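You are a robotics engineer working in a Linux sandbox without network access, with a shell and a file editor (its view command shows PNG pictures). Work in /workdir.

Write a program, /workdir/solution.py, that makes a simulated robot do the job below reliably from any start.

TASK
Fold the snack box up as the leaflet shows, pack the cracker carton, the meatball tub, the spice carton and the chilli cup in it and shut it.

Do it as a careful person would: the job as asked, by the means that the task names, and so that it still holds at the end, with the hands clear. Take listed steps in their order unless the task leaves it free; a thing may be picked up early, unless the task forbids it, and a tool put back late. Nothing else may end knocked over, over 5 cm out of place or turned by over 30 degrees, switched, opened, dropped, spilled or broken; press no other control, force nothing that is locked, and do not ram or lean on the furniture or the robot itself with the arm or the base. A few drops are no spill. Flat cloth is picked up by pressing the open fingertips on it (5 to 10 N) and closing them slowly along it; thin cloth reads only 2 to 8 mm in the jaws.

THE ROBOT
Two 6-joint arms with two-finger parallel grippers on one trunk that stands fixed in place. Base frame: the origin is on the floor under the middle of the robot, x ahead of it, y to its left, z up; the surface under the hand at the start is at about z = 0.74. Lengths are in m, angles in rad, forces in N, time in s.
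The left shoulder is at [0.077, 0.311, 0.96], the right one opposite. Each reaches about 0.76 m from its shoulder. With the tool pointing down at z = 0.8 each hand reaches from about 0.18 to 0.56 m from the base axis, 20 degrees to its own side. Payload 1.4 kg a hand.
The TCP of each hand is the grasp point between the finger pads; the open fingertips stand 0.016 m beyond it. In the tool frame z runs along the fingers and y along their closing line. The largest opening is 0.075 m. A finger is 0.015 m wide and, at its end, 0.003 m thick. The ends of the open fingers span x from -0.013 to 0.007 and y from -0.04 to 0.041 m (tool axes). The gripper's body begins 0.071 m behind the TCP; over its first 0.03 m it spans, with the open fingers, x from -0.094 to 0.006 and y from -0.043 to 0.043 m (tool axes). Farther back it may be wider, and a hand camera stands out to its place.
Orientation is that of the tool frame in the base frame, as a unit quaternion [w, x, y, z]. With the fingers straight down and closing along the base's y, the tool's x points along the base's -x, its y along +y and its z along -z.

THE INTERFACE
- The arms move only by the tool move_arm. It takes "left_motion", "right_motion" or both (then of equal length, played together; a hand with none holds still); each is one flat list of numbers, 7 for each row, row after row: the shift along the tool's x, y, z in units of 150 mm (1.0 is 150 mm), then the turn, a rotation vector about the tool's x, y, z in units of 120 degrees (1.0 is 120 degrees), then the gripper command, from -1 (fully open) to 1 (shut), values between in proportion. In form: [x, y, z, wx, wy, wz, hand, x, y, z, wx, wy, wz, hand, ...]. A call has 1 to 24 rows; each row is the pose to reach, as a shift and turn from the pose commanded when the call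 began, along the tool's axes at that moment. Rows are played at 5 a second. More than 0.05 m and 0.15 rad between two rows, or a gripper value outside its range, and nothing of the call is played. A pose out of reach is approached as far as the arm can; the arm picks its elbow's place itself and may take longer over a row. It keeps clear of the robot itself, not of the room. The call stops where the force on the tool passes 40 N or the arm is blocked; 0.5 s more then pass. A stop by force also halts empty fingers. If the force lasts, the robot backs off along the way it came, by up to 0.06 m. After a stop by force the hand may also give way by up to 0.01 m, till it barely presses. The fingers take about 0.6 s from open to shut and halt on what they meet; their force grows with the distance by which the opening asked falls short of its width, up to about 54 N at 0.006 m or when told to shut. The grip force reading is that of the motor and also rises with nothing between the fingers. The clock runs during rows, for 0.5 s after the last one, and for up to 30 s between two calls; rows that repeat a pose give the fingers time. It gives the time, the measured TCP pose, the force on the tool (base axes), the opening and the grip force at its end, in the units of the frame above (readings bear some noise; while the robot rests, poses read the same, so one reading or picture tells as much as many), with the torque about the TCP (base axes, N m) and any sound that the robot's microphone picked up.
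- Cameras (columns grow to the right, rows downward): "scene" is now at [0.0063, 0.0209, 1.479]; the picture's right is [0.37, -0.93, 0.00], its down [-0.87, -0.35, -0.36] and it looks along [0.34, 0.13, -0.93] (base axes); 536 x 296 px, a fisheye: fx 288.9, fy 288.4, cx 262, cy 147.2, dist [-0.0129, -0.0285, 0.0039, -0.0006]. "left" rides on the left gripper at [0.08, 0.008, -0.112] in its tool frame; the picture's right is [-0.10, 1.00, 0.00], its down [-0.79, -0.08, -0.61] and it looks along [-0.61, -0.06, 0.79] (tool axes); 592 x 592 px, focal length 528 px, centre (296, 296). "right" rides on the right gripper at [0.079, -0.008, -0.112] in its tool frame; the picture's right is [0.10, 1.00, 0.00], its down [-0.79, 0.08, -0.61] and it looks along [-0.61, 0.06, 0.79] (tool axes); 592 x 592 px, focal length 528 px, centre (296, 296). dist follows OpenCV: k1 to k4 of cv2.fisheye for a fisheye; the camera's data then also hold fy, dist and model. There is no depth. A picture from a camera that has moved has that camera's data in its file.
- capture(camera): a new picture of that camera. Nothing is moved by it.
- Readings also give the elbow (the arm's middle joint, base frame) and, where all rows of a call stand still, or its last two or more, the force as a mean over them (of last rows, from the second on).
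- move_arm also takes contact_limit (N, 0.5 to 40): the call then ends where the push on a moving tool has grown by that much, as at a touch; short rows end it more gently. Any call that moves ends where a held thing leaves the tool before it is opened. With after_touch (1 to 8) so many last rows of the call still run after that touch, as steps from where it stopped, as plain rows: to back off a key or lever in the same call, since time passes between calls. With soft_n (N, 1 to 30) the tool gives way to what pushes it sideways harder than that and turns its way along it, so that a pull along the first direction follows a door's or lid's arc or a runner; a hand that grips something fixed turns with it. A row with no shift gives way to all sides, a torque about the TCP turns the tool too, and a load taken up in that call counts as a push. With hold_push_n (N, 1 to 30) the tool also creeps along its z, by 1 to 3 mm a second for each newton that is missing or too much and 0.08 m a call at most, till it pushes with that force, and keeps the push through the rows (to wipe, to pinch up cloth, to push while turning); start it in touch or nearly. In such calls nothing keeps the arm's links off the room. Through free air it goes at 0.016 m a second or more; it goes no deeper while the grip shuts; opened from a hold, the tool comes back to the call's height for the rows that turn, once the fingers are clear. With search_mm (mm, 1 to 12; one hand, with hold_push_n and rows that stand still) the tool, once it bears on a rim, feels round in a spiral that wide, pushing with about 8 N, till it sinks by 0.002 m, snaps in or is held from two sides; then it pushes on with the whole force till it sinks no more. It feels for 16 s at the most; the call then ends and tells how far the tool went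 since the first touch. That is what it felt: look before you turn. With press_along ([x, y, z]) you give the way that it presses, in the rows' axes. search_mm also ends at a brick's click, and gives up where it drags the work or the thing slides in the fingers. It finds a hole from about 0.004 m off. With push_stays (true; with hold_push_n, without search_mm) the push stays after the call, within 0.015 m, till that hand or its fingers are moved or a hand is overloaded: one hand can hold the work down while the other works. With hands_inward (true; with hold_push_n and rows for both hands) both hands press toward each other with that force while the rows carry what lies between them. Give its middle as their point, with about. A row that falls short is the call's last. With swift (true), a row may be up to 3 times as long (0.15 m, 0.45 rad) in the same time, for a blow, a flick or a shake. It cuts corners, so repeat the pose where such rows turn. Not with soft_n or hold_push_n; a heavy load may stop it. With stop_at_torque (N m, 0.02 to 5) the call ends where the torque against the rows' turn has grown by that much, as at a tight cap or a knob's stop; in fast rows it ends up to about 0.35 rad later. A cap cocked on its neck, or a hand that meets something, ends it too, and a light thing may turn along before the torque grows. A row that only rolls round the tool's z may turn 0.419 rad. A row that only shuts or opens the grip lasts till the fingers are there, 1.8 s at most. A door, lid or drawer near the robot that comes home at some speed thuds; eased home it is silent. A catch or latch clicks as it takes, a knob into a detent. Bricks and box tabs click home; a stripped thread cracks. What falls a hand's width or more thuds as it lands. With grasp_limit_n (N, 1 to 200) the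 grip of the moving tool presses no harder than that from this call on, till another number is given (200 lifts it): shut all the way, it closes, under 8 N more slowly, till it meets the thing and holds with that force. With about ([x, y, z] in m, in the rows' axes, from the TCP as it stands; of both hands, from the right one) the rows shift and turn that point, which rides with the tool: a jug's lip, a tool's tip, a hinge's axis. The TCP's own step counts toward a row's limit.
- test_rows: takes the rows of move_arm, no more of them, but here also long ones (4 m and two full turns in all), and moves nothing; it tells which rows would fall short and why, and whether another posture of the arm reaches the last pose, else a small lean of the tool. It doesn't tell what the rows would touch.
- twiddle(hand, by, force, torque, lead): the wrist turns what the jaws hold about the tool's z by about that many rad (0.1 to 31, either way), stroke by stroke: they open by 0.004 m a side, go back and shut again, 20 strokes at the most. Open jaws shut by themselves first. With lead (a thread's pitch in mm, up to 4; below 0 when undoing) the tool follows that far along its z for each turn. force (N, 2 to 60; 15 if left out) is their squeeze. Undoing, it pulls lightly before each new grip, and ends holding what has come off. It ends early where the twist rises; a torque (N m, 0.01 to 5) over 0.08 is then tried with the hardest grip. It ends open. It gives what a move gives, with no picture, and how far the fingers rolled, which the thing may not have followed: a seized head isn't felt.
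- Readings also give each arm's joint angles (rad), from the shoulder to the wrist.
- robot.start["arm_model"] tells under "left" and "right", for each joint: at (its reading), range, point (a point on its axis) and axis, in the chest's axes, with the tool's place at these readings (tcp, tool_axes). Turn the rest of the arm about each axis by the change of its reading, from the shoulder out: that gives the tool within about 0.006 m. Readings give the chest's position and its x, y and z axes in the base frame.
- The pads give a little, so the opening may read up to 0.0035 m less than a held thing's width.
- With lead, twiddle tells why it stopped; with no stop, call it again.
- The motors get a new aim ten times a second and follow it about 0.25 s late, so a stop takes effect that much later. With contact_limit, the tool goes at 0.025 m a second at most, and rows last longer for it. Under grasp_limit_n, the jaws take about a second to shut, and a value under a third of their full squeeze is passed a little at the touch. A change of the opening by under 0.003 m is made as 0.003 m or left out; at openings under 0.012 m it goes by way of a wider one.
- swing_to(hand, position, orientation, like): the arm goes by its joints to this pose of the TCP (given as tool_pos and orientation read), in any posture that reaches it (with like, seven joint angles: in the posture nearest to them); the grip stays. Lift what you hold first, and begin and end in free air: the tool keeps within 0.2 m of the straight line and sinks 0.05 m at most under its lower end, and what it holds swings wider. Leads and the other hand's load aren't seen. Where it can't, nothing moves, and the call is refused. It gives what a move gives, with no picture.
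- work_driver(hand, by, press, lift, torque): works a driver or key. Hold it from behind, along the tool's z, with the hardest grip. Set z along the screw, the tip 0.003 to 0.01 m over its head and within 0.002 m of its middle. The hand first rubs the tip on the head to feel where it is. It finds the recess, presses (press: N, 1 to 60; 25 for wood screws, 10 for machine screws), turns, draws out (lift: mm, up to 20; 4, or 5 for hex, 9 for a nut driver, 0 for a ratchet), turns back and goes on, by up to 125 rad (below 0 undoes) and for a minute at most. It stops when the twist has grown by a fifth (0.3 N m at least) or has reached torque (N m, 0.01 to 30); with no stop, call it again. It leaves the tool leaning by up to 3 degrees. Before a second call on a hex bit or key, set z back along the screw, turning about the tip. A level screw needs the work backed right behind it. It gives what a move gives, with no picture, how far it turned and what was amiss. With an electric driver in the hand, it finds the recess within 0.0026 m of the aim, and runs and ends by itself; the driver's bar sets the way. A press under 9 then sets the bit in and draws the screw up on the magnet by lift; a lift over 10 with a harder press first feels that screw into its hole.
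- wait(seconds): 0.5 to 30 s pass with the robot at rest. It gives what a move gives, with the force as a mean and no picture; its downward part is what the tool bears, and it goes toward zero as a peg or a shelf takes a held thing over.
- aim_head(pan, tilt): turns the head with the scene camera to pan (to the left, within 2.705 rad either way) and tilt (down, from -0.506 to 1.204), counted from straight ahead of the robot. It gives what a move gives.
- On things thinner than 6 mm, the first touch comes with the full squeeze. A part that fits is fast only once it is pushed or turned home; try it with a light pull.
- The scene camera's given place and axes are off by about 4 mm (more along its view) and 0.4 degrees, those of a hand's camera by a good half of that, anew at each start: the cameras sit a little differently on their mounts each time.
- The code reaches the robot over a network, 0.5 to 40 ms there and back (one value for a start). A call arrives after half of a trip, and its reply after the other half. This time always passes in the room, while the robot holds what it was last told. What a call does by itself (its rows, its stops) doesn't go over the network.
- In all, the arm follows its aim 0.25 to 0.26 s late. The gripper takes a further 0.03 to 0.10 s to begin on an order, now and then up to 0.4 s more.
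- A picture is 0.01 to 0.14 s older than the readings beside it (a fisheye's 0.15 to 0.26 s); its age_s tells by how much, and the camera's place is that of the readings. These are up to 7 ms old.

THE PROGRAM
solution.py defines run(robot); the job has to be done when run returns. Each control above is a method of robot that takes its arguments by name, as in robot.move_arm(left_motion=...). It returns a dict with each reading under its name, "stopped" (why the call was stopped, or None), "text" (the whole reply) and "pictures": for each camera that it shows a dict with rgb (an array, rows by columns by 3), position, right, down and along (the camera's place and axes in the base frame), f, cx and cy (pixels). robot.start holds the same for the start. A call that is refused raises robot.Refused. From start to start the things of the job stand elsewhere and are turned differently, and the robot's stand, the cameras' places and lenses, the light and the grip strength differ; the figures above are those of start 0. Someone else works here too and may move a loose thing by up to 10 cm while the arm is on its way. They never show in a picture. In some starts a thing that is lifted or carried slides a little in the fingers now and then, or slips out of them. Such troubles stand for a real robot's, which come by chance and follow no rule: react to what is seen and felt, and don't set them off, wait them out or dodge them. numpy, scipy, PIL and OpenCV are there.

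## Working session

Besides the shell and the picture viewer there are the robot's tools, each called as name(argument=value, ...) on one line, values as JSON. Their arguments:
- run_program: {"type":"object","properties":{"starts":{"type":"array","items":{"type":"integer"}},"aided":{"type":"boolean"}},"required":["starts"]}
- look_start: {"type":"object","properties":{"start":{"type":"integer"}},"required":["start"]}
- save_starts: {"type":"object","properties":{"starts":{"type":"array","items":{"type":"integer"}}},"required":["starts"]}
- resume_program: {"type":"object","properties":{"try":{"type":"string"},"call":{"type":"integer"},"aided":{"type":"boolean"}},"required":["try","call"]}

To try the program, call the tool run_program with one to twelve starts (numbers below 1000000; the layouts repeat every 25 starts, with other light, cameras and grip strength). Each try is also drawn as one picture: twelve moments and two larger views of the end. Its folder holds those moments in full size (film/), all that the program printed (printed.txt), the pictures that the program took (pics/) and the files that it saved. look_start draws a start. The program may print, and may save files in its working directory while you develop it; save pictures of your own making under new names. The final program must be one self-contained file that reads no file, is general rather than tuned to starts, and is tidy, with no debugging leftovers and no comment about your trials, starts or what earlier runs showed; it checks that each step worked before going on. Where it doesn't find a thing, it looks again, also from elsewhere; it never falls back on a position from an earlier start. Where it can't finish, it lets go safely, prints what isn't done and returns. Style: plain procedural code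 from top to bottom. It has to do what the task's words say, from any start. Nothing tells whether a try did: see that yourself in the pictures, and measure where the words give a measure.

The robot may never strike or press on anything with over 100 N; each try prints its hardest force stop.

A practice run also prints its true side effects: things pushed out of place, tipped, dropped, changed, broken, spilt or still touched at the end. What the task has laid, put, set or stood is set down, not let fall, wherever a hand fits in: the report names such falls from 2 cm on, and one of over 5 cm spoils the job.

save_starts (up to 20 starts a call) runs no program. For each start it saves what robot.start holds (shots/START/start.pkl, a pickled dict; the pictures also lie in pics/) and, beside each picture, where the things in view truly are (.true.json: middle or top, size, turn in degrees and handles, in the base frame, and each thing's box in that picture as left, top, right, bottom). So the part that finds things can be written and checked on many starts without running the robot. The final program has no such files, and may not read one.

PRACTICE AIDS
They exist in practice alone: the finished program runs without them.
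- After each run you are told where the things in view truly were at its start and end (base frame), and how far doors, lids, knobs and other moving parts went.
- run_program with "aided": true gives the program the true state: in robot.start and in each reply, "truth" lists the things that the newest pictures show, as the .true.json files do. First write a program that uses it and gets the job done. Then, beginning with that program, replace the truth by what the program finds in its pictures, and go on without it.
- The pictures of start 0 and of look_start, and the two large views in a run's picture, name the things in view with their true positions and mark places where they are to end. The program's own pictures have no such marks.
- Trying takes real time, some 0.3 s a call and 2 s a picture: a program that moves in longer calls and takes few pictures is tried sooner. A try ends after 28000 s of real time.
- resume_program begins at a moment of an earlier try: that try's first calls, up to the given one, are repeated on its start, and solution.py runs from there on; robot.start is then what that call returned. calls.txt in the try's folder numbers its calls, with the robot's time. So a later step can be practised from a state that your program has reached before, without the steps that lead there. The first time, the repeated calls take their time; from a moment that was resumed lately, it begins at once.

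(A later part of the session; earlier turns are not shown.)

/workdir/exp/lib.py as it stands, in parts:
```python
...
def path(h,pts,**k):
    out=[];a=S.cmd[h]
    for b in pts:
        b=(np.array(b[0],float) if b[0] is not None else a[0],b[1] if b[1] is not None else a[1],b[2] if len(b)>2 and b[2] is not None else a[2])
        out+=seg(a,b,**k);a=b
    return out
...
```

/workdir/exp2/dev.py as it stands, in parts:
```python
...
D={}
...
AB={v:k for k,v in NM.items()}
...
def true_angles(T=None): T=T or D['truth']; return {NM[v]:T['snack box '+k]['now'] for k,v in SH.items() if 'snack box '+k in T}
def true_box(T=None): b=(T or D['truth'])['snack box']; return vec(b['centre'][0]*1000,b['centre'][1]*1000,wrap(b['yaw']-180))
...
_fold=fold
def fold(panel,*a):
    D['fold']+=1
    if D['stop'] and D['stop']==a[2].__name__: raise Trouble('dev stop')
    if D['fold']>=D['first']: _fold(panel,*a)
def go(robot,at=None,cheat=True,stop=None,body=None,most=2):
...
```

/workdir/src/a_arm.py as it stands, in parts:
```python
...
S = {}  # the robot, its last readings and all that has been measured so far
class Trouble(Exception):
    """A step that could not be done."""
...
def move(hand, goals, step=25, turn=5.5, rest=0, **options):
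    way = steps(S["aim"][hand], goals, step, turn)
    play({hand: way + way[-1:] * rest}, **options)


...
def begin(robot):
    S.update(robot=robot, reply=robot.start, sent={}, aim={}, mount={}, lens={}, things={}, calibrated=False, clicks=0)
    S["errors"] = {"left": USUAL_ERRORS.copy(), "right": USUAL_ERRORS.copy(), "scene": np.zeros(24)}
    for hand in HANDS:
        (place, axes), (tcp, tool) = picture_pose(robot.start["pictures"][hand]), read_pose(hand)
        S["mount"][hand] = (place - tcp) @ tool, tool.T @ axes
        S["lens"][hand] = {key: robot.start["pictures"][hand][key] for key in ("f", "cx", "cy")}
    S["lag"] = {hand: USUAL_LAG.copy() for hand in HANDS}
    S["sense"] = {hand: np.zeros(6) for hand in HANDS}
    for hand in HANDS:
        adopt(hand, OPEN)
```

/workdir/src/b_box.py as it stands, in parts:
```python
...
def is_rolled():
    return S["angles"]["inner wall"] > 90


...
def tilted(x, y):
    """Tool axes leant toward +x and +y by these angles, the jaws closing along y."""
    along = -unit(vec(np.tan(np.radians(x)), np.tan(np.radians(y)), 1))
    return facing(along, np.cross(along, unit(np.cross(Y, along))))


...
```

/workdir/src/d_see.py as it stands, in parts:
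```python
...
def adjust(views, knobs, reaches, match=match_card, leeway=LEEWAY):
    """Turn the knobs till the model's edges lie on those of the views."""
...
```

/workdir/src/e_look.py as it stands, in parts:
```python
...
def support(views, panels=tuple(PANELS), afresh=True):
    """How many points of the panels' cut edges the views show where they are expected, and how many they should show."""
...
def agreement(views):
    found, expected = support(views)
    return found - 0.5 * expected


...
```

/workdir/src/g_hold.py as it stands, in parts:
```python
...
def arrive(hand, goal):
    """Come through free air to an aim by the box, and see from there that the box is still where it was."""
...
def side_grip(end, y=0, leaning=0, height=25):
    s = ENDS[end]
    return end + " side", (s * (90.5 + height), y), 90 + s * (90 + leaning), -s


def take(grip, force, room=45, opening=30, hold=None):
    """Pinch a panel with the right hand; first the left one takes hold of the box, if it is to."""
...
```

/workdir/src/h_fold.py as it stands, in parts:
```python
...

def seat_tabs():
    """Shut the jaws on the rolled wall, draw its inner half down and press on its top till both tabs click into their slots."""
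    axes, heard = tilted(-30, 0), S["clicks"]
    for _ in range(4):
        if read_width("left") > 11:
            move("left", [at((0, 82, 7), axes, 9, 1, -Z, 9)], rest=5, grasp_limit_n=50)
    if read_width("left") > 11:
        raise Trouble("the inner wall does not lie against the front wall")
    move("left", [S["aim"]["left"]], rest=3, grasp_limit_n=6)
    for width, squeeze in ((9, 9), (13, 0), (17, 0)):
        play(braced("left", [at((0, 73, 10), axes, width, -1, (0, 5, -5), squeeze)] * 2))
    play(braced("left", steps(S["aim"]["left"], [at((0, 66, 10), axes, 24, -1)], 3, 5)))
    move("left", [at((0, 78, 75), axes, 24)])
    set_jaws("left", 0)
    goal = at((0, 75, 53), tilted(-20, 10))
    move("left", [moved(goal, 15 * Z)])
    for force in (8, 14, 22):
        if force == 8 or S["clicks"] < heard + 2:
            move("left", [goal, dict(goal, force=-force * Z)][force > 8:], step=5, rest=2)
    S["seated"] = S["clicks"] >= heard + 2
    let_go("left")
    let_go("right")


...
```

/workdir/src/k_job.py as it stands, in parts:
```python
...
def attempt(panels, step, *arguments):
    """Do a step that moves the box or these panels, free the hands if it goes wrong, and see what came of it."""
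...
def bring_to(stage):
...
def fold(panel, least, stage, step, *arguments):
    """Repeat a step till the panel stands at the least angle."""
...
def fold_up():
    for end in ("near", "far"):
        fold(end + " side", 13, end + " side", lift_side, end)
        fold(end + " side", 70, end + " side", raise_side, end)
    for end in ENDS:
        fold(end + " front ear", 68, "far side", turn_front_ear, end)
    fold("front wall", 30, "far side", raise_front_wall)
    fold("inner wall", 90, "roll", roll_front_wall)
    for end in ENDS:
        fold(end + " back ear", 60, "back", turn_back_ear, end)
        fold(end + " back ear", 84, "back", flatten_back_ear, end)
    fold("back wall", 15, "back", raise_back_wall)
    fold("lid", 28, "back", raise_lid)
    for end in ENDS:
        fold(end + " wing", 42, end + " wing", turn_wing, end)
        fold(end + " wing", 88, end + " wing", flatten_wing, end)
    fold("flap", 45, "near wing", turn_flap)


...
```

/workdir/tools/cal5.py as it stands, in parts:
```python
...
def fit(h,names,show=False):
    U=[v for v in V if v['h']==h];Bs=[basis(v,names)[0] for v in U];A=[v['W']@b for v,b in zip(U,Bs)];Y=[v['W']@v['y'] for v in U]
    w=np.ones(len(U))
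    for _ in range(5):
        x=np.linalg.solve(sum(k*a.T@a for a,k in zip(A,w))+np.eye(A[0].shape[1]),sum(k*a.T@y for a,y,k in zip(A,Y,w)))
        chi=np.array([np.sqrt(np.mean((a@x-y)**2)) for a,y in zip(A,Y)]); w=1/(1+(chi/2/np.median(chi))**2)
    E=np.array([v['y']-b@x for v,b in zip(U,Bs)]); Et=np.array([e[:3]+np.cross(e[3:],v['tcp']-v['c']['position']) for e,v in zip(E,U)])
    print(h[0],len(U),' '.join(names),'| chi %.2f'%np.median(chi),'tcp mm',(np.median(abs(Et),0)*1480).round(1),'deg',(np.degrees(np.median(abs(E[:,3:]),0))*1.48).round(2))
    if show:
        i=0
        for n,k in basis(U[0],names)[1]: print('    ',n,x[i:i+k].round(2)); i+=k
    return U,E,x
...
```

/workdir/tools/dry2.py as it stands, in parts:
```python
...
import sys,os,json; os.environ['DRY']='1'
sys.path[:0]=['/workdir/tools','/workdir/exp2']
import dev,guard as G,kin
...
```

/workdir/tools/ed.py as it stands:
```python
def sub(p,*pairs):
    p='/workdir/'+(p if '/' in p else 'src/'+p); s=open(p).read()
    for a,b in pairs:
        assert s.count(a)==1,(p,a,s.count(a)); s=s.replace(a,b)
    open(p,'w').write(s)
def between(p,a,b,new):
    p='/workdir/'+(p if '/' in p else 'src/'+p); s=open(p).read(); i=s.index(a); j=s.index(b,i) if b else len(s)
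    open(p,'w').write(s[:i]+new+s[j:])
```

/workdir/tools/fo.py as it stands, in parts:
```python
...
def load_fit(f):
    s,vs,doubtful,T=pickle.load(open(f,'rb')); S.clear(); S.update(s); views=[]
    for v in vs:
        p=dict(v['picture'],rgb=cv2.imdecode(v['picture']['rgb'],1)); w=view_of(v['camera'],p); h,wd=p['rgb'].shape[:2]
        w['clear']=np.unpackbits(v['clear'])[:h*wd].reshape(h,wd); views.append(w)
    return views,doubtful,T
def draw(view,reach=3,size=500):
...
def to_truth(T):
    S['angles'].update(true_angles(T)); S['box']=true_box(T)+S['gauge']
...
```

```bash
cd /workdir; cat runs/096_start4/log.txt | cut -c1-200; python3 tools/lv.py 096 4 388 415 FW,WT,IW l | head -20
```

```text
# 360 roll_front_wall 
  >> 400 roll_front_wall:180>seat_tabs:201 heard: click, click
416 t=865 Sf=89 Sn=89 Eff=77 Efn=75 FW=90 WT=81 IW=98 Ebn=-2 box 374 -203 y-1 z1 t0 | off [ 0.8 -0.9  1. ] {'Efn': 9, 'Eff': 6} 32s
FAIL dev stop 
END 416 t=865 real 160s Sf=89 Sn=89 Eff=77 Efn=75 FW=90 WT=81 IW=98 Ebn=-2 box 374 -203 y-1 z1 t0
388 179>shove:346 |l 2 50 18 (2 -2 11) F 1.5 -1.4 -4.7 w31.0 g2 | FW=90 WT=97.4 IW=51.1 b 375 -204 0
389 179>shove:346 |l 1 51 13 (1 -1 6) F 0.4 -0.1 -4.1 w31.0 g1 | FW=90 WT=97.5 IW=54.5 b 375 -204 0
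390 179>shove:346 |l -0 51 6 (-0 -1 -1) F -0.3 0.6 -3.4 w31.0 g1 | FW=90 WT=97.0 IW=55.8 b 375 -204 0
391 180>seat_tabs |l 1 81 8 (1 -1 1) F -0.3 0.0 -1.1 w8.5 g35 | FW=90 WT=70.8 IW=109.4 b 374 -204 0
392 180>seat_tabs |l 1 81 7 (1 -1 0) F -0.3 0.2 -0.8 w8.5 g35 | FW=90 WT=70.8 IW=109.4 b 374 -204 0
393 180>seat_tabs |l -1 76 6 (-1 3 -4) F -0.6 5.1 -3.9 w8.5 g36 | FW=90 WT=70.9 IW=109.2 b 374 -204 0
394 180>seat_tabs |l -1 76 6 (-1 3 -4) F -0.8 5.4 -3.2 w13.0 g3 | FW=90 WT=74.3 IW=105.9 b 374 -203 0
395 180>seat_tabs |l -1 76 5 (-1 3 -5) F -0.4 5.2 -3.7 w17.5 g2 | FW=90 WT=74.8 IW=105.4 b 374 -203 -1
396 180>seat_tabs |l -0 68 9 (-0 2 -1) F -0.1 -0.3 -0.0 w24.6 g0 | FW=90 WT=76.3 IW=102.6 b 374 -203 -1
397 180>seat_tabs |l -1 79 73 (-1 1 -2) F -0.4 0.4 1.3 w24.6 g0 | FW=90 WT=76.8 IW=102.2 b 374 -203 -1
399 180>seat_tabs |l -2 75 66 (-2 0 -2) F -0.4 0.7 1.4 w0.0 g40 | FW=90 WT=77.4 IW=101.6 b 374 -203 -1
400 180>seat_tabs |l -2 73 53 (-2 -2 -0) F -0.3 0.7 -7.0 w0.0 g40 | FW=90 WT=80.6 IW=98.5 b 374 -203 -1
401 180>let_go:60 |l -1 72 54 (1 -1 2) F -0.0 0.0 -0.4 w0.0 g40 | FW=90 WT=80.6 IW=98.5 b 374 -203 -1
402 180>let_go:64 |l -11 80 98 (-1 2 -3) F -0.6 0.5 1.6 w0.0 g40 | FW=90 WT=80.6 IW=98.5 b 374 -203 -1
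403 180>let_go:60 |l -11 80 98 (-1 2 -3) F -0.5 0.4 1.4 w0.0 g40 | FW=90 WT=80.6 IW=98.5 b 374 -203 -1
404 180>let_go:63 |l -11 79 98 (-1 2 -3) F -0.4 0.4 1.3 w0.0 g40 | FW=90 WT=80.6 IW=98.5 b 374 -203 -1
405 180>let_go:64 |l -11 79 98 (-1 2 -3) F -0.4 0.3 1.1 w0.0 g40 | FW=90 WT=80.6 IW=98.5 b 374 -203 -1
```

```bash
cd /workdir && cat > tmp/e1.py <<'EOF'
import sys; sys.path.insert(0,'/workdir/tools')
from ed import *
sub('h_fold.py',('''    move("left", [S["aim"]["left"]], rest=3, grasp_limit_n=6)
''',''),
('''def seat_tabs():''','''def reseat_tabs():
    take(side_grip("far", -50, -22), 40)
    move("right", [dict(S["aim"]["right"], force=-16 * Z)])
    arrive("left", at((0, 78, 80), tilted(-30, 0), 30))
    move("left", [at((0, 78, 8), tilted(-30, 0), 30)], step=15)
    seat_tabs()


def seat_tabs():'''))
sub('k_job.py',('''    fold("inner wall", 90, "roll", roll_front_wall)
''','''    for _ in range(5):
        if not (is_rolled() and S["seated"]):
            bring_to("roll")
            attempt(ROLLED, reseat_tabs if is_rolled() else roll_front_wall)
    if not is_rolled():
        raise Trouble("the front wall does not stay rolled")
    S["angles"].update({end + " front ear": 90 for end in ENDS})
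'''))
sub('a_arm.py',('clicks=0)','clicks=0, seated=False)'))
EOF
python3 tmp/e1.py
python3 - <<'EOF'
import re
p='/workdir/exp2/dev.py'; s=open(p).read()
# step skipping by state: everything is state driven, so no fold counting is needed
s=s.replace("    if D['fold']>=D['first']: _fold(panel,*a)","    if S['angles']['inner wall']<90 or 'front' not in panel: _fold(panel,*a)")
open(p,'w').write(s)
EOF
cat > solution.py <<'EOF'
import sys; sys.path.insert(0,'/workdir/exp2')
import dev
def run(robot): dev.go(robot,at=('096_start4',416),most=1)
EOF
```

```text
(no output)
```

resume_program(try="096_start4", call=416, aided=true)

```text
start 4: the program ran to its end; ended at 1353 s after 215 calls; force stops 0; side effects: none; picture: runs/097_start4/film.png
truly, at the start (base frame, m): snack box middle [0.392, -0.187, 0.741], turned -180.0 degrees; cracker carton middle [0.344, 0.103, 0.761], turned 144.0 degrees; snack box inside top [0.392, -0.189, 0.743], turned -180.0 degrees; meatball tub middle [0.513, 0.233, 0.762], turned 144.0 degrees; spice carton middle [0.437, 0.128, 0.76], turned 144.0 degrees; chilli cup middle [0.414, 0.225, 0.761], turned 144.0 degrees; snack box right front ear middle [0.275, -0.08, 0.741], turned to -0.0 degrees (shut 90.0, open 0.0); snack box right side middle [0.275, -0.187, 0.741], turned to 0.0 degrees (shut 90.0, open 0.0); goods board middle [0.426, 0.173, 0.746], turned 144.0 degrees; snack box front wall middle [0.391, -0.081, 0.741], turned to -0.0 degrees (shut 90.0, open 0.0); snack box wall top middle [0.391, -0.053, 0.741], turned to -0.0 degrees (shut 90.0, open 0.0); snack box inner wall middle [0.391, -0.025, 0.741], turned to -0.0 degrees (shut 90.0, open 0.0); snack box right back ear middle [0.276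, -0.293, 0.741], turned to 0.0 degrees (shut 90.0, open 0.0); snack box back wall middle [0.392, -0.293, 0.741], turned to -0.0 degrees (shut 90.0, open 0.0); snack box left front ear middle [0.507, -0.079, 0.741], turned to -0.0 degrees (shut 90.0, open 0.0); snack box left side middle [0.508, -0.186, 0.741], turned to 0.0 degrees (shut 90.0, open 0.0)
truly, at the end (base frame, m): snack box middle [0.372, -0.201, 0.741], turned 161.0 degrees; cracker carton middle [0.344, 0.103, 0.761], turned 144.0 degrees; snack box inside top [0.371, -0.202, 0.743], turned 161.0 degrees; meatball tub middle [0.513, 0.233, 0.762], turned 144.0 degrees; spice carton middle [0.437, 0.128, 0.76], turned 144.0 degrees; chilli cup middle [0.414, 0.225, 0.761], turned 144.0 degrees; snack box wall top middle [0.397, -0.126, 0.791], turned to 80.7 degrees (shut 90.0, open 0.0); snack box right side middle [0.285, -0.171, 0.766], turned to 88.8 degrees (shut 90.0, open 0.0); snack box inner wall middle [0.396, -0.13, 0.767], turned to 98.3 degrees (shut 90.0, open 0.0); snack box front wall middle [0.398, -0.123, 0.766], turned to 89.5 degrees (shut 90.0, open 0.0); snack box right back ear middle [0.286, -0.254, 0.767], turned to 90.9 degrees (shut 90.0, open 0.0); snack box right lid wing middle [0.222, -0.314, 0.839], turned to 0.2 degrees (shut 90.0, open 0.0); snack box back wall middle [0.339, -0.298, 0.754], turned to 29.1 degrees (shut 90.0, open 0.0); snack box left side middle [0.458, -0.23, 0.766], turned to 91.5 degrees (shut 90.0, open 0.0); snack box lid middle [0.323, -0.347, 0.836], turned to 38.2 degrees (shut 90.0, open 0.0); snack box left back ear middle [0.407, -0.295, 0.765], turned to 91.1 degrees (shut 90.0, open 0.0)
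truly, parts that move: snack box right front ear turns from 90 (shut) to 0 (open) degrees: -0 at the start, -0 to 106.8 on the way, 89.6 at the end; snack box right side turns from 90 (shut) to 0 (open) degrees: 0 at the start, 0 to 91.6 on the way, 88.8 at the end; snack box front wall turns from 90 (shut) to 0 (open) degrees: -0 at the start, -0 to 90.6 on the way, 89.5 at the end; snack box wall top turns from 90 (shut) to 0 (open) degrees: -0 at the start, -0 to 97.6 on the way, 80.7 at the end; snack box inner wall turns from 90 (shut) to 0 (open) degrees: -0 at the start, -0 to 109.4 on the way, 98.3 at the end; snack box right back ear turns from 90 (shut) to 0 (open) degrees: 0 at the start, -2.1 to 172 on the way, 90.9 at the end; snack box back wall turns from 90 (shut) to 0 (open) degrees: -0 at the start, -0.2 to 71.7 on the way, 29.1 at the end; snack box left front ear turns from 90 (shut) to 0 (open) degrees: -0 at the start, -0 to 90.9 on the way, 89.6 at the end
```

```bash
cd /workdir; cat runs/097_start4/log.txt | cut -c1-200
```

```text
# 416 turn_back_ear far 440 t=915 Sf=90 Sn=89 Eff=90 Efn=90 FW=90 WT=81 IW=98 Ebf=75 Ebn=-2 box 374 -203 y0 z1 t0 | off [ 1.7 -1.3 -0.2] {'Eff': 4} 17s
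# 440 flatten_back_ear far 460 t=960 Sf=89 Sn=89 Eff=90 Efn=90 FW=90 WT=81 IW=98 Ebf=92 Ebn=-2 box 372 -204 y-2 z1 t0 | off [ 0.2 -1.3  0.8] {'Efn': -5, 'Eff': 4} 18s
# 460 turn_back_ear near 484 t=1015 Sf=89 Sn=89 Eff=90 Efn=90 FW=90 WT=81 IW=98 Ebf=92 Ebn=75 box 371 -205 y-2 z1 t0 | off [-0.2 -0.8  0.5]  15s
# 484 flatten_back_ear near 505 t=1058 Sf=89 Sn=89 Eff=90 Efn=90 FW=90 WT=81 IW=98 Ebf=92 Ebn=92 box 377 -205 y1 z1 t0 | off [ 0.4 -0.3  0.7] {'Eff': 5} 15s
# 505 raise_back_wall 522 t=1100 Sf=90 Sn=89 Eff=90 Efn=90 FW=90 WT=81 IW=98 Ebf=91 Ebn=91 BW=28 box 381 -207 y1 z0 t0 | off [ 0.3 -0.5  0.3] {'Efn': -3, 'Eff': 4} 14s
# 522 raise_lid   fit not borne out 3 (153, 312) [('L', (0, 20))]
557 t=1184 Sf=90 Sn=89 Eff=90 Efn=90 FW=90 WT=81 IW=98 Ebf=91 Ebn=91 BW=31 L=40 box 384 -207 y1 z0 t0 | off [-0.4  4.7  0.9] {'Ebn': -7, 'Ebf': -7, 'BW': -6, 'L': 7, 'Wf': -6} 51s
# 557 carry [ 375. -200.  -18.] 578 t=1234 Sf=92 Sn=89 Eff=90 Efn=90 FW=90 WT=81 IW=98 Ebf=91 Ebn=91 BW=30 L=40 box 376 -205 y-17 z0 t0 | off [1.5 1.7 0.1] {'Efn': 9, 'Ebn': -5, 'Ebf': -4, 'BW': -3, '
# 578 turn_wing far 607 t=1297 Sf=92 Sn=89 Eff=90 Efn=90 FW=90 WT=81 IW=98 Ebf=91 Ebn=91 BW=29 L=32 Wf=54 box 377 -203 y-17 z0 t0 | off [ 0.  -1.4  0. ]  25s
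# 607 flatten_wing far 631 t=1353 Sf=92 Sn=89 Eff=90 Efn=90 FW=90 WT=81 IW=98 Ebf=91 Ebn=91 BW=29 L=38 Wf=80 LF=1 box 372 -201 y-19 z0 t0 | off [2.  3.  0.8] {'Ebn': -6, 'Ebf': -6} 18s
FAIL dev: too many tries of ('flatten_wing', "('far',)") 
END 631 t=1353 real 517s Sf=92 Sn=89 Eff=90 Efn=90 FW=90 WT=81 IW=98 Ebf=91 Ebn=91 BW=29 L=38 Wf=80 LF=1 box 372 -201 y-19 z0 t0
```

```bash
cd /workdir && python3 tools/lv.py 097 4 522 545 BW,L,LF r | cut -c1-140;  python3 tools/lv.py 097 4 578 625 BW,L,Wf r | cut -c1-140; cat exp/j4.py | head -50; ls runs/097_start4/*.pkl
```

```text
523 245>set_jaws: |r -119 -17 186 (3 2 1) F -0.1 -0.8 -2.1 w49.9 g0 | BW=28 L=-1 LF=0 b 381 -207 1
524 245>swing:109 |r -41 -293 169 w49.9 g0 | BW=28 L=-1 LF=0 b 381 -207 1
525 245>swing:109 |r -46 -307 120 (-0 2 -2) F -1.4 -0.3 1.3 w49.9 g0 | BW=28 L=-1 LF=0 b 381 -207 1
527 245>swing:109 |r -46 -307 120 (-0 2 -2) F -1.4 -0.3 1.3 w49.9 g0 | BW=28 L=-1 LF=0 b 381 -207 1
529 245>press:23 |r -46 -307 120 (-0 2 -2) F -1.2 -0.4 1.2 w49.9 g0 | BW=28 L=-1 LF=0 b 381 -207 1
530 245>press:24 |r -46 -307 120 (-0 2 -2) F -1.3 -0.4 1.2 w49.9 g0 | BW=28 L=-1 LF=0 b 381 -208 1
531 245>press:25 |r -46 -307 120 (-0 2 -2) F -1.3 -0.4 1.2 w49.9 g0 | BW=28 L=-1 LF=0 b 381 -208 1
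532 245>take:104 |r -0 -281 104 (-0 1 -3) F -1.3 0.0 0.3 w49.9 g0 | BW=28 L=-1 LF=0 b 381 -208 1
533 245>take:106 |r 1 -285 108 (1 -3 1) F 0.6 0.3 -0.2 w7.9 g0 | BW=28 L=-1 LF=0 b 381 -208 1
534 245>take:106 |r 1 -284 108 (1 -2 0) F -0.9 0.9 0.2 w2.1 g52 | BW=28 L=-1 LF=-0 b 381 -208 0
535 246>raise_lid |r 2 -116 226 (2 -3 9) F 5.2 0.2 -4.1 w2.1 g52 | BW=28 L=10 LF=7 b 382 -207 1
536 247>raise_lid |r 6 -157 205 (6 -1 7) F -2.9 0.1 0.7 w1.9 g53 | BW=28 L=46 LF=1 b 384 -207 1
537 250>raise_lid |r -1 -155 195 (-1 1 -3) F -1.8 -0.4 1.5 w30.0 g0 | BW=28 L=42 LF=1 b 384 -207 1
538 251>raise_lid |r -37 -159 224 (0 2 0) F -0.7 -0.2 0.5 w30.0 g0 | BW=28 L=42 LF=1 b 384 -207 1
539 252>let_go:60 |r -37 -159 224 (0 2 0) F -0.6 -0.2 0.4 w30.0 g0 | BW=28 L=42 LF=1 b 384 -207 1
540 252>let_go:64 |r -37 -159 224 (0 2 1) F -0.5 -0.2 0.3 w30.0 g0 | BW=28 L=42 LF=1 b 384 -207 1
579 257>set_jaws: |r -37 -121 154 (1 2 -1) F -1.3 -0.4 1.5 w50.1 g0 | BW=30 L=40 Wf=0 b 376 -205 -17
580 257>swing:109 |r 114 -187 236 w35.1 g0 | BW=30 L=40 Wf=0 b 376 -205 -17
581 257>swing:109 |r 117 -191 169 (1 0 -3) F -0.0 -0.4 0.7 w35.1 g0 | BW=30 L=40 Wf=0 b 376 -205 -17
583 257>set_jaws: |r 117 -191 169 (1 0 -3) F -0.0 -0.3 0.7 w35.1 g0 | BW=30 L=40 Wf=0 b 376 -205 -17
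584 257>swing:109 |r 117 -191 169 w35.1 g0 | BW=30 L=40 Wf=0 b 376 -205 -17
585 257>swing:109 |r 117 -191 169 (1 0 -3) F -0.0 -0.3 0.6 w35.1 g0 | BW=30 L=40 Wf=0 b 376 -205 -17
587 257>hold_wall |r 117 -191 169 (1 0 -3) F -0.1 -0.4 0.8 w35.1 g0 | BW=30 L=40 Wf=0 b 376 -205 -17
588 257>hold_wall |r 117 -191 169 (1 0 -3) F -0.1 -0.4 0.7 w35.1 g0 | BW=30 L=39 Wf=0 b 377 -204 -18
589 257>hold_wall |r 117 -191 169 (1 0 -3) F -0.1 -0.4 0.7 w35.1 g0 | BW=30 L=39 Wf=0 b 377 -203 -18
590 257>take:104 |r 116 -172 129 (0 1 -2) F 0.0 -0.2 0.6 w35.1 g0 | BW=30 L=39 Wf=0 b 377 -203 -18
591 257>take:106 |r 112 -171 127 (-4 2 -4) F 0.4 -0.9 2.0 w2.2 g52 | BW=30 L=38 Wf=0 b 377 -203 -18
592 257>crease:86 |r 97 -149 141 w1.9 g51 | BW=30 L=32 Wf=66 b 376 -204 -18
593 257>crease:86 |r 100 -151 140 (-2 0 -1) F 0.3 0.2 0.1 w1.9 g52 | BW=30 L=31 Wf=59 b 376 -204 -18
594 257>crease:88 |r 104 -150 142 (1 1 1) F 0.0 0.0 -0.6 w25.0 g0 | BW=30 L=32 Wf=54 b 376 -204 -18
595 257>crease:89 |r 101 -165 176 (-1 2 -1) F 0.1 -0.1 0.6 w25.0 g0 | BW=30 L=32 Wf=54 b 376 -204 -18
596 257>let_go:60 |r 101 -165 176 (-1 2 -1) F 0.1 -0.1 0.6 w25.0 g0 | BW=30 L=32 Wf=54 b 377 -203 -17
597 257>let_go:63 |r 101 -165 176 (-1 2 -1) F 0.1 -0.1 0.5 w25.0 g0 | BW=30 L=32 Wf=54 b 377 -203 -17
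598 257>let_go:64 |r 101 -165 176 (-1 2 -1) F 0.1 -0.1 0.4 w25.0 g0 | BW=30 L=32 Wf=54 b 377 -203 -17
608 262>swing:109 |r 172 -195 257 w74.8 g0 | BW=29 L=32 Wf=54 b 377 -203 -17
609 262>swing:109 |r 117 -200 111 (-2 1 -4) F -0.4 -1.3 1.9 w74.8 g0 | BW=29 L=32 Wf=54 b 377 -203 -17
611 262>set_jaws: |r 117 -200 111 (-2 1 -4) F -0.4 -1.3 1.9 w74.8 g0 | BW=29 L=32 Wf=54 b 377 -203 -17
612 262>swing:109 |r 117 -200 111 w74.8 g0 | BW=29 L=32 Wf=54 b 377 -203 -17
613 262>swing:109 |r 117 -200 111 (-2 1 -4) F -0.3 -1.1 1.6 w74.8 g0 | BW=29 L=32 Wf=54 b 377 -203 -17
615 262>hold_wall |r 117 -200 111 (-2 1 -4) F -0.3 -1.1 1.6 w74.8 g0 | BW=29 L=32 Wf=54 b 377 -203 -17
616 262>hold_wall |r 117 -200 111 (-2 1 -3) F -0.3 -1.1 1.6 w74.8 g0 | BW=29 L=32 Wf=54 b 377 -203 -18
617 262>hold_wall |r 117 -200 111 (-2 1 -3) F -0.3 -1.1 1.6 w74.8 g0 | BW=29 L=32 Wf=54 b 376 -203 -17
618 262>flatten:1 |r 79 -167 130 (-1 0 -3) F -0.2 -0.8 1.4 w74.8 g0 | BW=29 L=37 Wf=54 b 376 -203 -17
619 262>flatten:1 |r 58 -182 124 (11 -5 -4) F -3.3 0.5 1.4 w8.3 g10 | BW=29 L=41 Wf=155 b 368 -202 -22
620 262>flatten:1 |r 72 -162 136 (0 1 1) F 0.1 -0.0 0.1 w73.6 g0 | BW=29 L=38 Wf=80 b 367 -202 -22
621 262>flatten:1 |r 110 -195 119 (-0 3 2) F -0.1 -0.5 0.2 w73.6 g0 | BW=29 L=38 Wf=80 b 367 -202 -22
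622 262>let_go:60 |r 111 -195 119 (-0 3 2) F -0.1 -0.5 0.2 w73.6 g0 | BW=29 L=38 Wf=80 b 372 -201 -19
623 262>let_go:63 |r 111 -195 119 (-0 3 2) F -0.1 -0.5 0.2 w73.6 g0 | BW=29 L=38 Wf=80 b 372 -201 -19
624 262>let_go:64 |r 111 -195 119 (-0 3 2) F -0.1 -0.5 0.1 w73.6 g0 | BW=29 L=38 Wf=80 b 372 -201 -19
import sys; sys.path.insert(0,'/workdir/exp')
from j3 import *
def across_v(name,a,spot,down,tau,flip,extra=0,F=0,back=0,A=31,B=40.8):
    "jaws across the V of a panel and its parent; spot on the crease (blank), down along it"
    parent,_,out,_=PANELS[name]; out=vec(*out,0); a=np.radians(a)
    pa=-out*A; pb=B*(out*np.cos(a)+Z*np.sin(a)); g=max(np.arctan2((pb-pa)@out,(pb-pa)@Z),(np.pi-a)/4)
    n=out*np.sin(g)+Z*np.cos(g); b=-out*np.cos(g)+Z*np.sin(g); u=max(pb@b,pa@b)+5
    lo=-u*np.tan(g)-1.2; hi=pb@n+1.2
    turn,shift=panel_frames(S['angles'])[parent]; z=down*np.cos(np.radians(tau))+b*np.sin(np.radians(tau))
    return at(turn@(vec(*spot,1)+(u-6)*b+(lo+hi)/2*n-back*down)+shift,turn@facing(z,np.cross(down,b)*flip),min(75,hi-lo+extra),0,-F*turn@out)
def wing(s,psi,flip,a,w=2,sq=4,o=0,chg={}):
    n=('far' if s>0 else 'near')+' wing'; ax=facing(heading(90+s*psi),flip*Z)
    return pinching(n,vec(s*116,-248)-o*ax[:2,2],ax,{**chg,n:a},w,sq)
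def wall_hold(x=5,F=8,to=None):
    R=tilted(-28,0,90); swing(l,at([x,78,100],R,35)); move(l,[at([x,78,75],R,35),at([x,78,28],R,35)]); move(l,[at([x,78,28],R,15)])
    move(l,[at([x,78,28],R,9,0,(0,0,0),9)],rest=3,grasp_limit_n=25)
    if to: S['box']=to; move(l,[at([x,78,29],R,9,0,(0,0,0),9)],step=12,turn=3)
    move(l,[at([x,78,28],R,9,0,(0,0,-F),9)]); rep(l,'hold')
def wall_move(to,x=5,F=8):
    R=tilted(-28,0,90); move(l,[dict(S['aim'][l],force=0*Z)]); S['box']=to; move(l,[at([x,78,29],R,9,0,(0,0,0),9)],step=12,turn=3)
    move(l,[at([x,78,28],R,9,0,(0,0,-F),9)]); truth('scene'); rep(l,'hold')
def wall_free():
    g=dict(S['aim'][l],force=0*Z); move(l,[g]); g=dict(g,width=35,squeeze=0); move(l,[g,g,dict(g,tip=g['tip']+60*Z)])
def shifted(g,d): return dict(g,tip=g['tip']+rot(Z,S['box'][1])@vec(*d))
def wing_turn(s,psi,flip,top):
    n=('far' if s>0 else 'near')+' wing'; a0=S['angles'][n]; G=lambda *a,**k:wing(s,psi,flip,*a,**k)
    move(h,[dict(S['aim'][h],width=35,squeeze=0)]); swing(h,G(a0,35,0,40)); move(h,[G(a0,35,0)]); move(h,[G(a0)],rest=3,grasp_limit_n=45); rep(h,'pinch')
    for a in np.linspace(a0,top,4)[1:]:
        move(h,[G(b) for b in np.linspace(a0,a,6)[1:]],turn=8); rep(h,'%.0f'%a); a0=a
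    back=0.6*top-12
    move(h,[G(b) for b in np.linspace(a0,back,8)[1:]],turn=8); rep(h,'back')
    move(h,[G(back,25,0),G(back,25,0),G(back,25,0,38),shifted(G(back,25,0,38),(s*25,-15,0))]); S['angles'][n]=back; cap(h); truth('scene'); print('rest',angles())
def wing_flat(s,tau,flip):
    n=('far' if s>0 else 'near')+' wing'; a0=S['angles'][n]; G=lambda a,**k:across_v(n,a,(s*87,-246),Y,tau,flip,**k)
    g=G(a0,extra=20); b=g['axes'][:,0]*flip; b=unit(b*[1,1,0])
    swing(h,dict(g,tip=g['tip']-55*b)); move(h,[dict(g,tip=g['tip']-55*b,width=75)],rest=1,grasp_limit_n=45); move(h,[g]); rep(h,'in'); cap(h)
    for a1 in([a0+20] if a0<70 else [])+[100,125,150,174]:
        play({h:[G(a,F=np.clip((a-a0)/8,0,(95-a0)/16)*(a<112)+1.5*(a>=100)) for a in np.linspace(a0,a1,5)[1:]]},persist=2); rep(h,a1); a0=a1
    move(h,[G(174,F=1)],rest=2); rep(h,'flat')
    g=G(90,extra=25); b=unit(g['axes'][:,0]*flip*[1,1,0])
    play({h:[G(a) for a in(160,145,130,115,100)]+[g]*2},persist=2); move(h,[dict(g,tip=g['tip']-55*b)]); cap(h); truth('scene'); print('rest',angles())
def run(robot):
    start(robot,('080',410)); S['leaflet']=600
    try:
        swing(h,PARK[h]); wall_move((vec(410,-190,740),-5))
        wing_turn(-1,28,1,115); mark('near turned'); wing_flat(-1,25,-1); mark('near flat')
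    except Exception as e: print('FAIL',e); raise
    finally: finish()
runs/097_start4/fit440.pkl
runs/097_start4/fit460.pkl
runs/097_start4/fit484.pkl
runs/097_start4/fit505.pkl
runs/097_start4/fit522.pkl
runs/097_start4/fit549.pkl
runs/097_start4/fit557.pkl
runs/097_start4/fit578.pkl
runs/097_start4/fit607.pkl
runs/097_start4/fit631.pkl
runs/097_start4/log.pkl
runs/097_start4/marks.pkl
```

```bash
cd /workdir && cat tmp/t4.py; cat tools/fo.py; python3 tools/fo.py 097_start4/fit549
```

```text
import sys; sys.path[:0]=['/workdir/tools']
from fo import *
ims=[]
for f in sys.argv[1:]:
    views,doubtful,T=load_fit('/workdir/runs/'+f+'.pkl'); doubtful=['front wall','wall top','inner wall'] if 'inner wall' in doubtful else doubtful
    ok=dev._fit(views,doubtful); print(ok,agreement(views),[(AB[n],round(S['angles'][n]),support(views,[n])) for n in doubtful])
    A=true_angles(T); S['angles'].update({n:A[n] for n in doubtful}); print(' truth',agreement(views),[(AB[n],round(S['angles'][n]),support(views,[n])) for n in doubtful])
    ims+=[draw(v,size=420) for v in views[:3]]
cv2.imwrite('/workdir/tmp/a.png',np.vstack([np.hstack(ims[i:i+3]) for i in range(0,len(ims),3)])[...,::-1])
"offline replay of recorded fits"
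import sys,os; os.environ['DRY']='1'; sys.path[:0]=['/workdir/exp2','/workdir/tools']
import dev
from dev import *
from dv import grid,save
dev.clear_of_arms=lambda v,size:None
def load_fit(f):
    s,vs,doubtful,T=pickle.load(open(f,'rb')); S.clear(); S.update(s); views=[]
    for v in vs:
        p=dict(v['picture'],rgb=cv2.imdecode(v['picture']['rgb'],1)); w=view_of(v['camera'],p); h,wd=p['rgb'].shape[:2]
        w['clear']=np.unpackbits(v['clear'])[:h*wd].reshape(h,wd); views.append(w)
    return views,doubtful,T
def draw(view,reach=3,size=500):
    im=np.clip(view['rgb']*(0.6+0.4*view['clear'][...,None]),0,255); im=(255*(im/255)**0.7).astype(np.uint8)
    n,f,p,nn,dk=card_edges(view); sp,ok=find_edges(view,p,nn,dk,reach if view['camera']!='scene' else 1.5)
    o=np.zeros(2); w=592
    if view['camera']=='scene':
        w=200; o=np.clip(project(view,from_box([0,-60,0]))-w/2,0,[536-w,296-w]).astype(int); im=im[o[1]:o[1]+w,o[0]:o[0]+w]
    k=size/w; im=cv2.resize(im,(size,size),interpolation=cv2.INTER_CUBIC if k>1 else cv2.INTER_AREA)
    for q,g,l in zip(p,ok,dk): cv2.circle(im,tuple(np.int32(16*((q-o+.5)*k-.5))),16,((0,255,255) if l else (0,255,0)) if g else (255,0,0),-1,cv2.LINE_AA,4)
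    return im
def to_truth(T):
    S['angles'].update(true_angles(T)); S['box']=true_box(T)+S['gauge']
if __name__=='__main__':
    for f in sorted(sum([glob.glob('/workdir/runs/'+a+'.pkl') for a in sys.argv[1:]],[])):
        views,doubtful,T=load_fit(f); doubtful=['front wall','wall top','inner wall'] if 'inner wall' in doubtful else doubtful; t=time.time(); A=true_angles(T); pri={AB[n]:'%.0f/%.0f'%(S['angles'][n],A[n]) for n in doubtful}; ok=dev._fit(views,doubtful)
        err={AB[n]:round(S['angles'][n]-A[n]) for n in A if abs(S['angles'][n]-A[n])>3}
        print(f[14:-4],len(views),pri,ok,S['box']-true_box(T)-S['gauge'],err or '','%.1fs'%(time.time()-t))
097_start4/fit549 3 {'L': '43/40'} False [-0.606  8.787  0.342] {'Eff': 4, 'Ebn': -9, 'Ebf': -12, 'FW': -39, 'WT': -26, 'IW': -32, 'BW': -6, 'L': 50} 6.0s
```

```bash
cd /workdir && cat > tmp/t5.py <<'EOF'
import sys; sys.path[:0]=['/workdir/tools']
from fo import *
ims=[]
for f in sys.argv[1:]:
    views,doubtful,T=load_fit('/workdir/runs/'+f+'.pkl'); print('prior',S['box']-true_box(T)-S['gauge'],S['gauge'],{AB[n]:round(S['angles'][n]-a) for n,a in true_angles(T).items() if abs(S['angles'][n]-a)>2})
    to_truth(T); adjust(views,[],(6,4,3)); print(' truth',agreement(views),[(AB.get(n,n),support(views,[n])) for n in PANELS],[v['nudge'][:3] for v in views])
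    ims+=[draw(v,size=460) for v in views[:3]]
cv2.imwrite('/workdir/tmp/a.png',np.vstack([np.hstack(ims[i:i+3]) for i in range(0,len(ims),3)])[...,::-1])
EOF
python3 tmp/t5.py 097_start4/fit549 097_start4/fit631
```

```text
prior [-0.185 11.994  1.733] [ 1.593  0.247 -0.185] {'Efn': -3, 'Eff': 4, 'BW': -8, 'L': 3}
 truth 195.5 [('base', (2, 7)), ('FW', (14, 26)), ('WT', (1, 1)), ('IW', (39, 82)), ('BW', (38, 38)), ('L', (7, 20)), ('LF', (82, 108)), ('Sf', (64, 64)), ('Eff', (4, 4)), ('Ebf', (69, 88)), ('Wf', (52, 73)), ('Sn', (90, 97)), ('Efn', (10, 10)), ('Ebn', (64, 87)), ('Wn', (49, 74))] [array([-0.069,  0.055, -0.457]), array([ 0.142,  0.168, -0.194]), array([-0.008,  0.378, -0.113])]
prior [ 4.007 11.927  1.647] [ 1.593  0.247 -0.185] {'L': -5, 'Wf': 12}
 truth 223.5 [('base', (2, 7)), ('FW', (0, 1)), ('WT', (1, 1)), ('IW', (35, 84)), ('BW', (47, 50)), ('L', (13, 17)), ('LF', (103, 108)), ('Sf', (107, 107)), ('Eff', (1, 7)), ('Ebf', (66, 101)), ('Wf', (87, 94)), ('Sn', (69, 77)), ('Efn', (3, 4)), ('Ebn', (27, 58)), ('Wn', (41, 41))] [array([ 0.162,  0.099, -0.046]), array([-0.525, -0.385, -0.152]), array([-0.049, -0.573, -0.374])]
```

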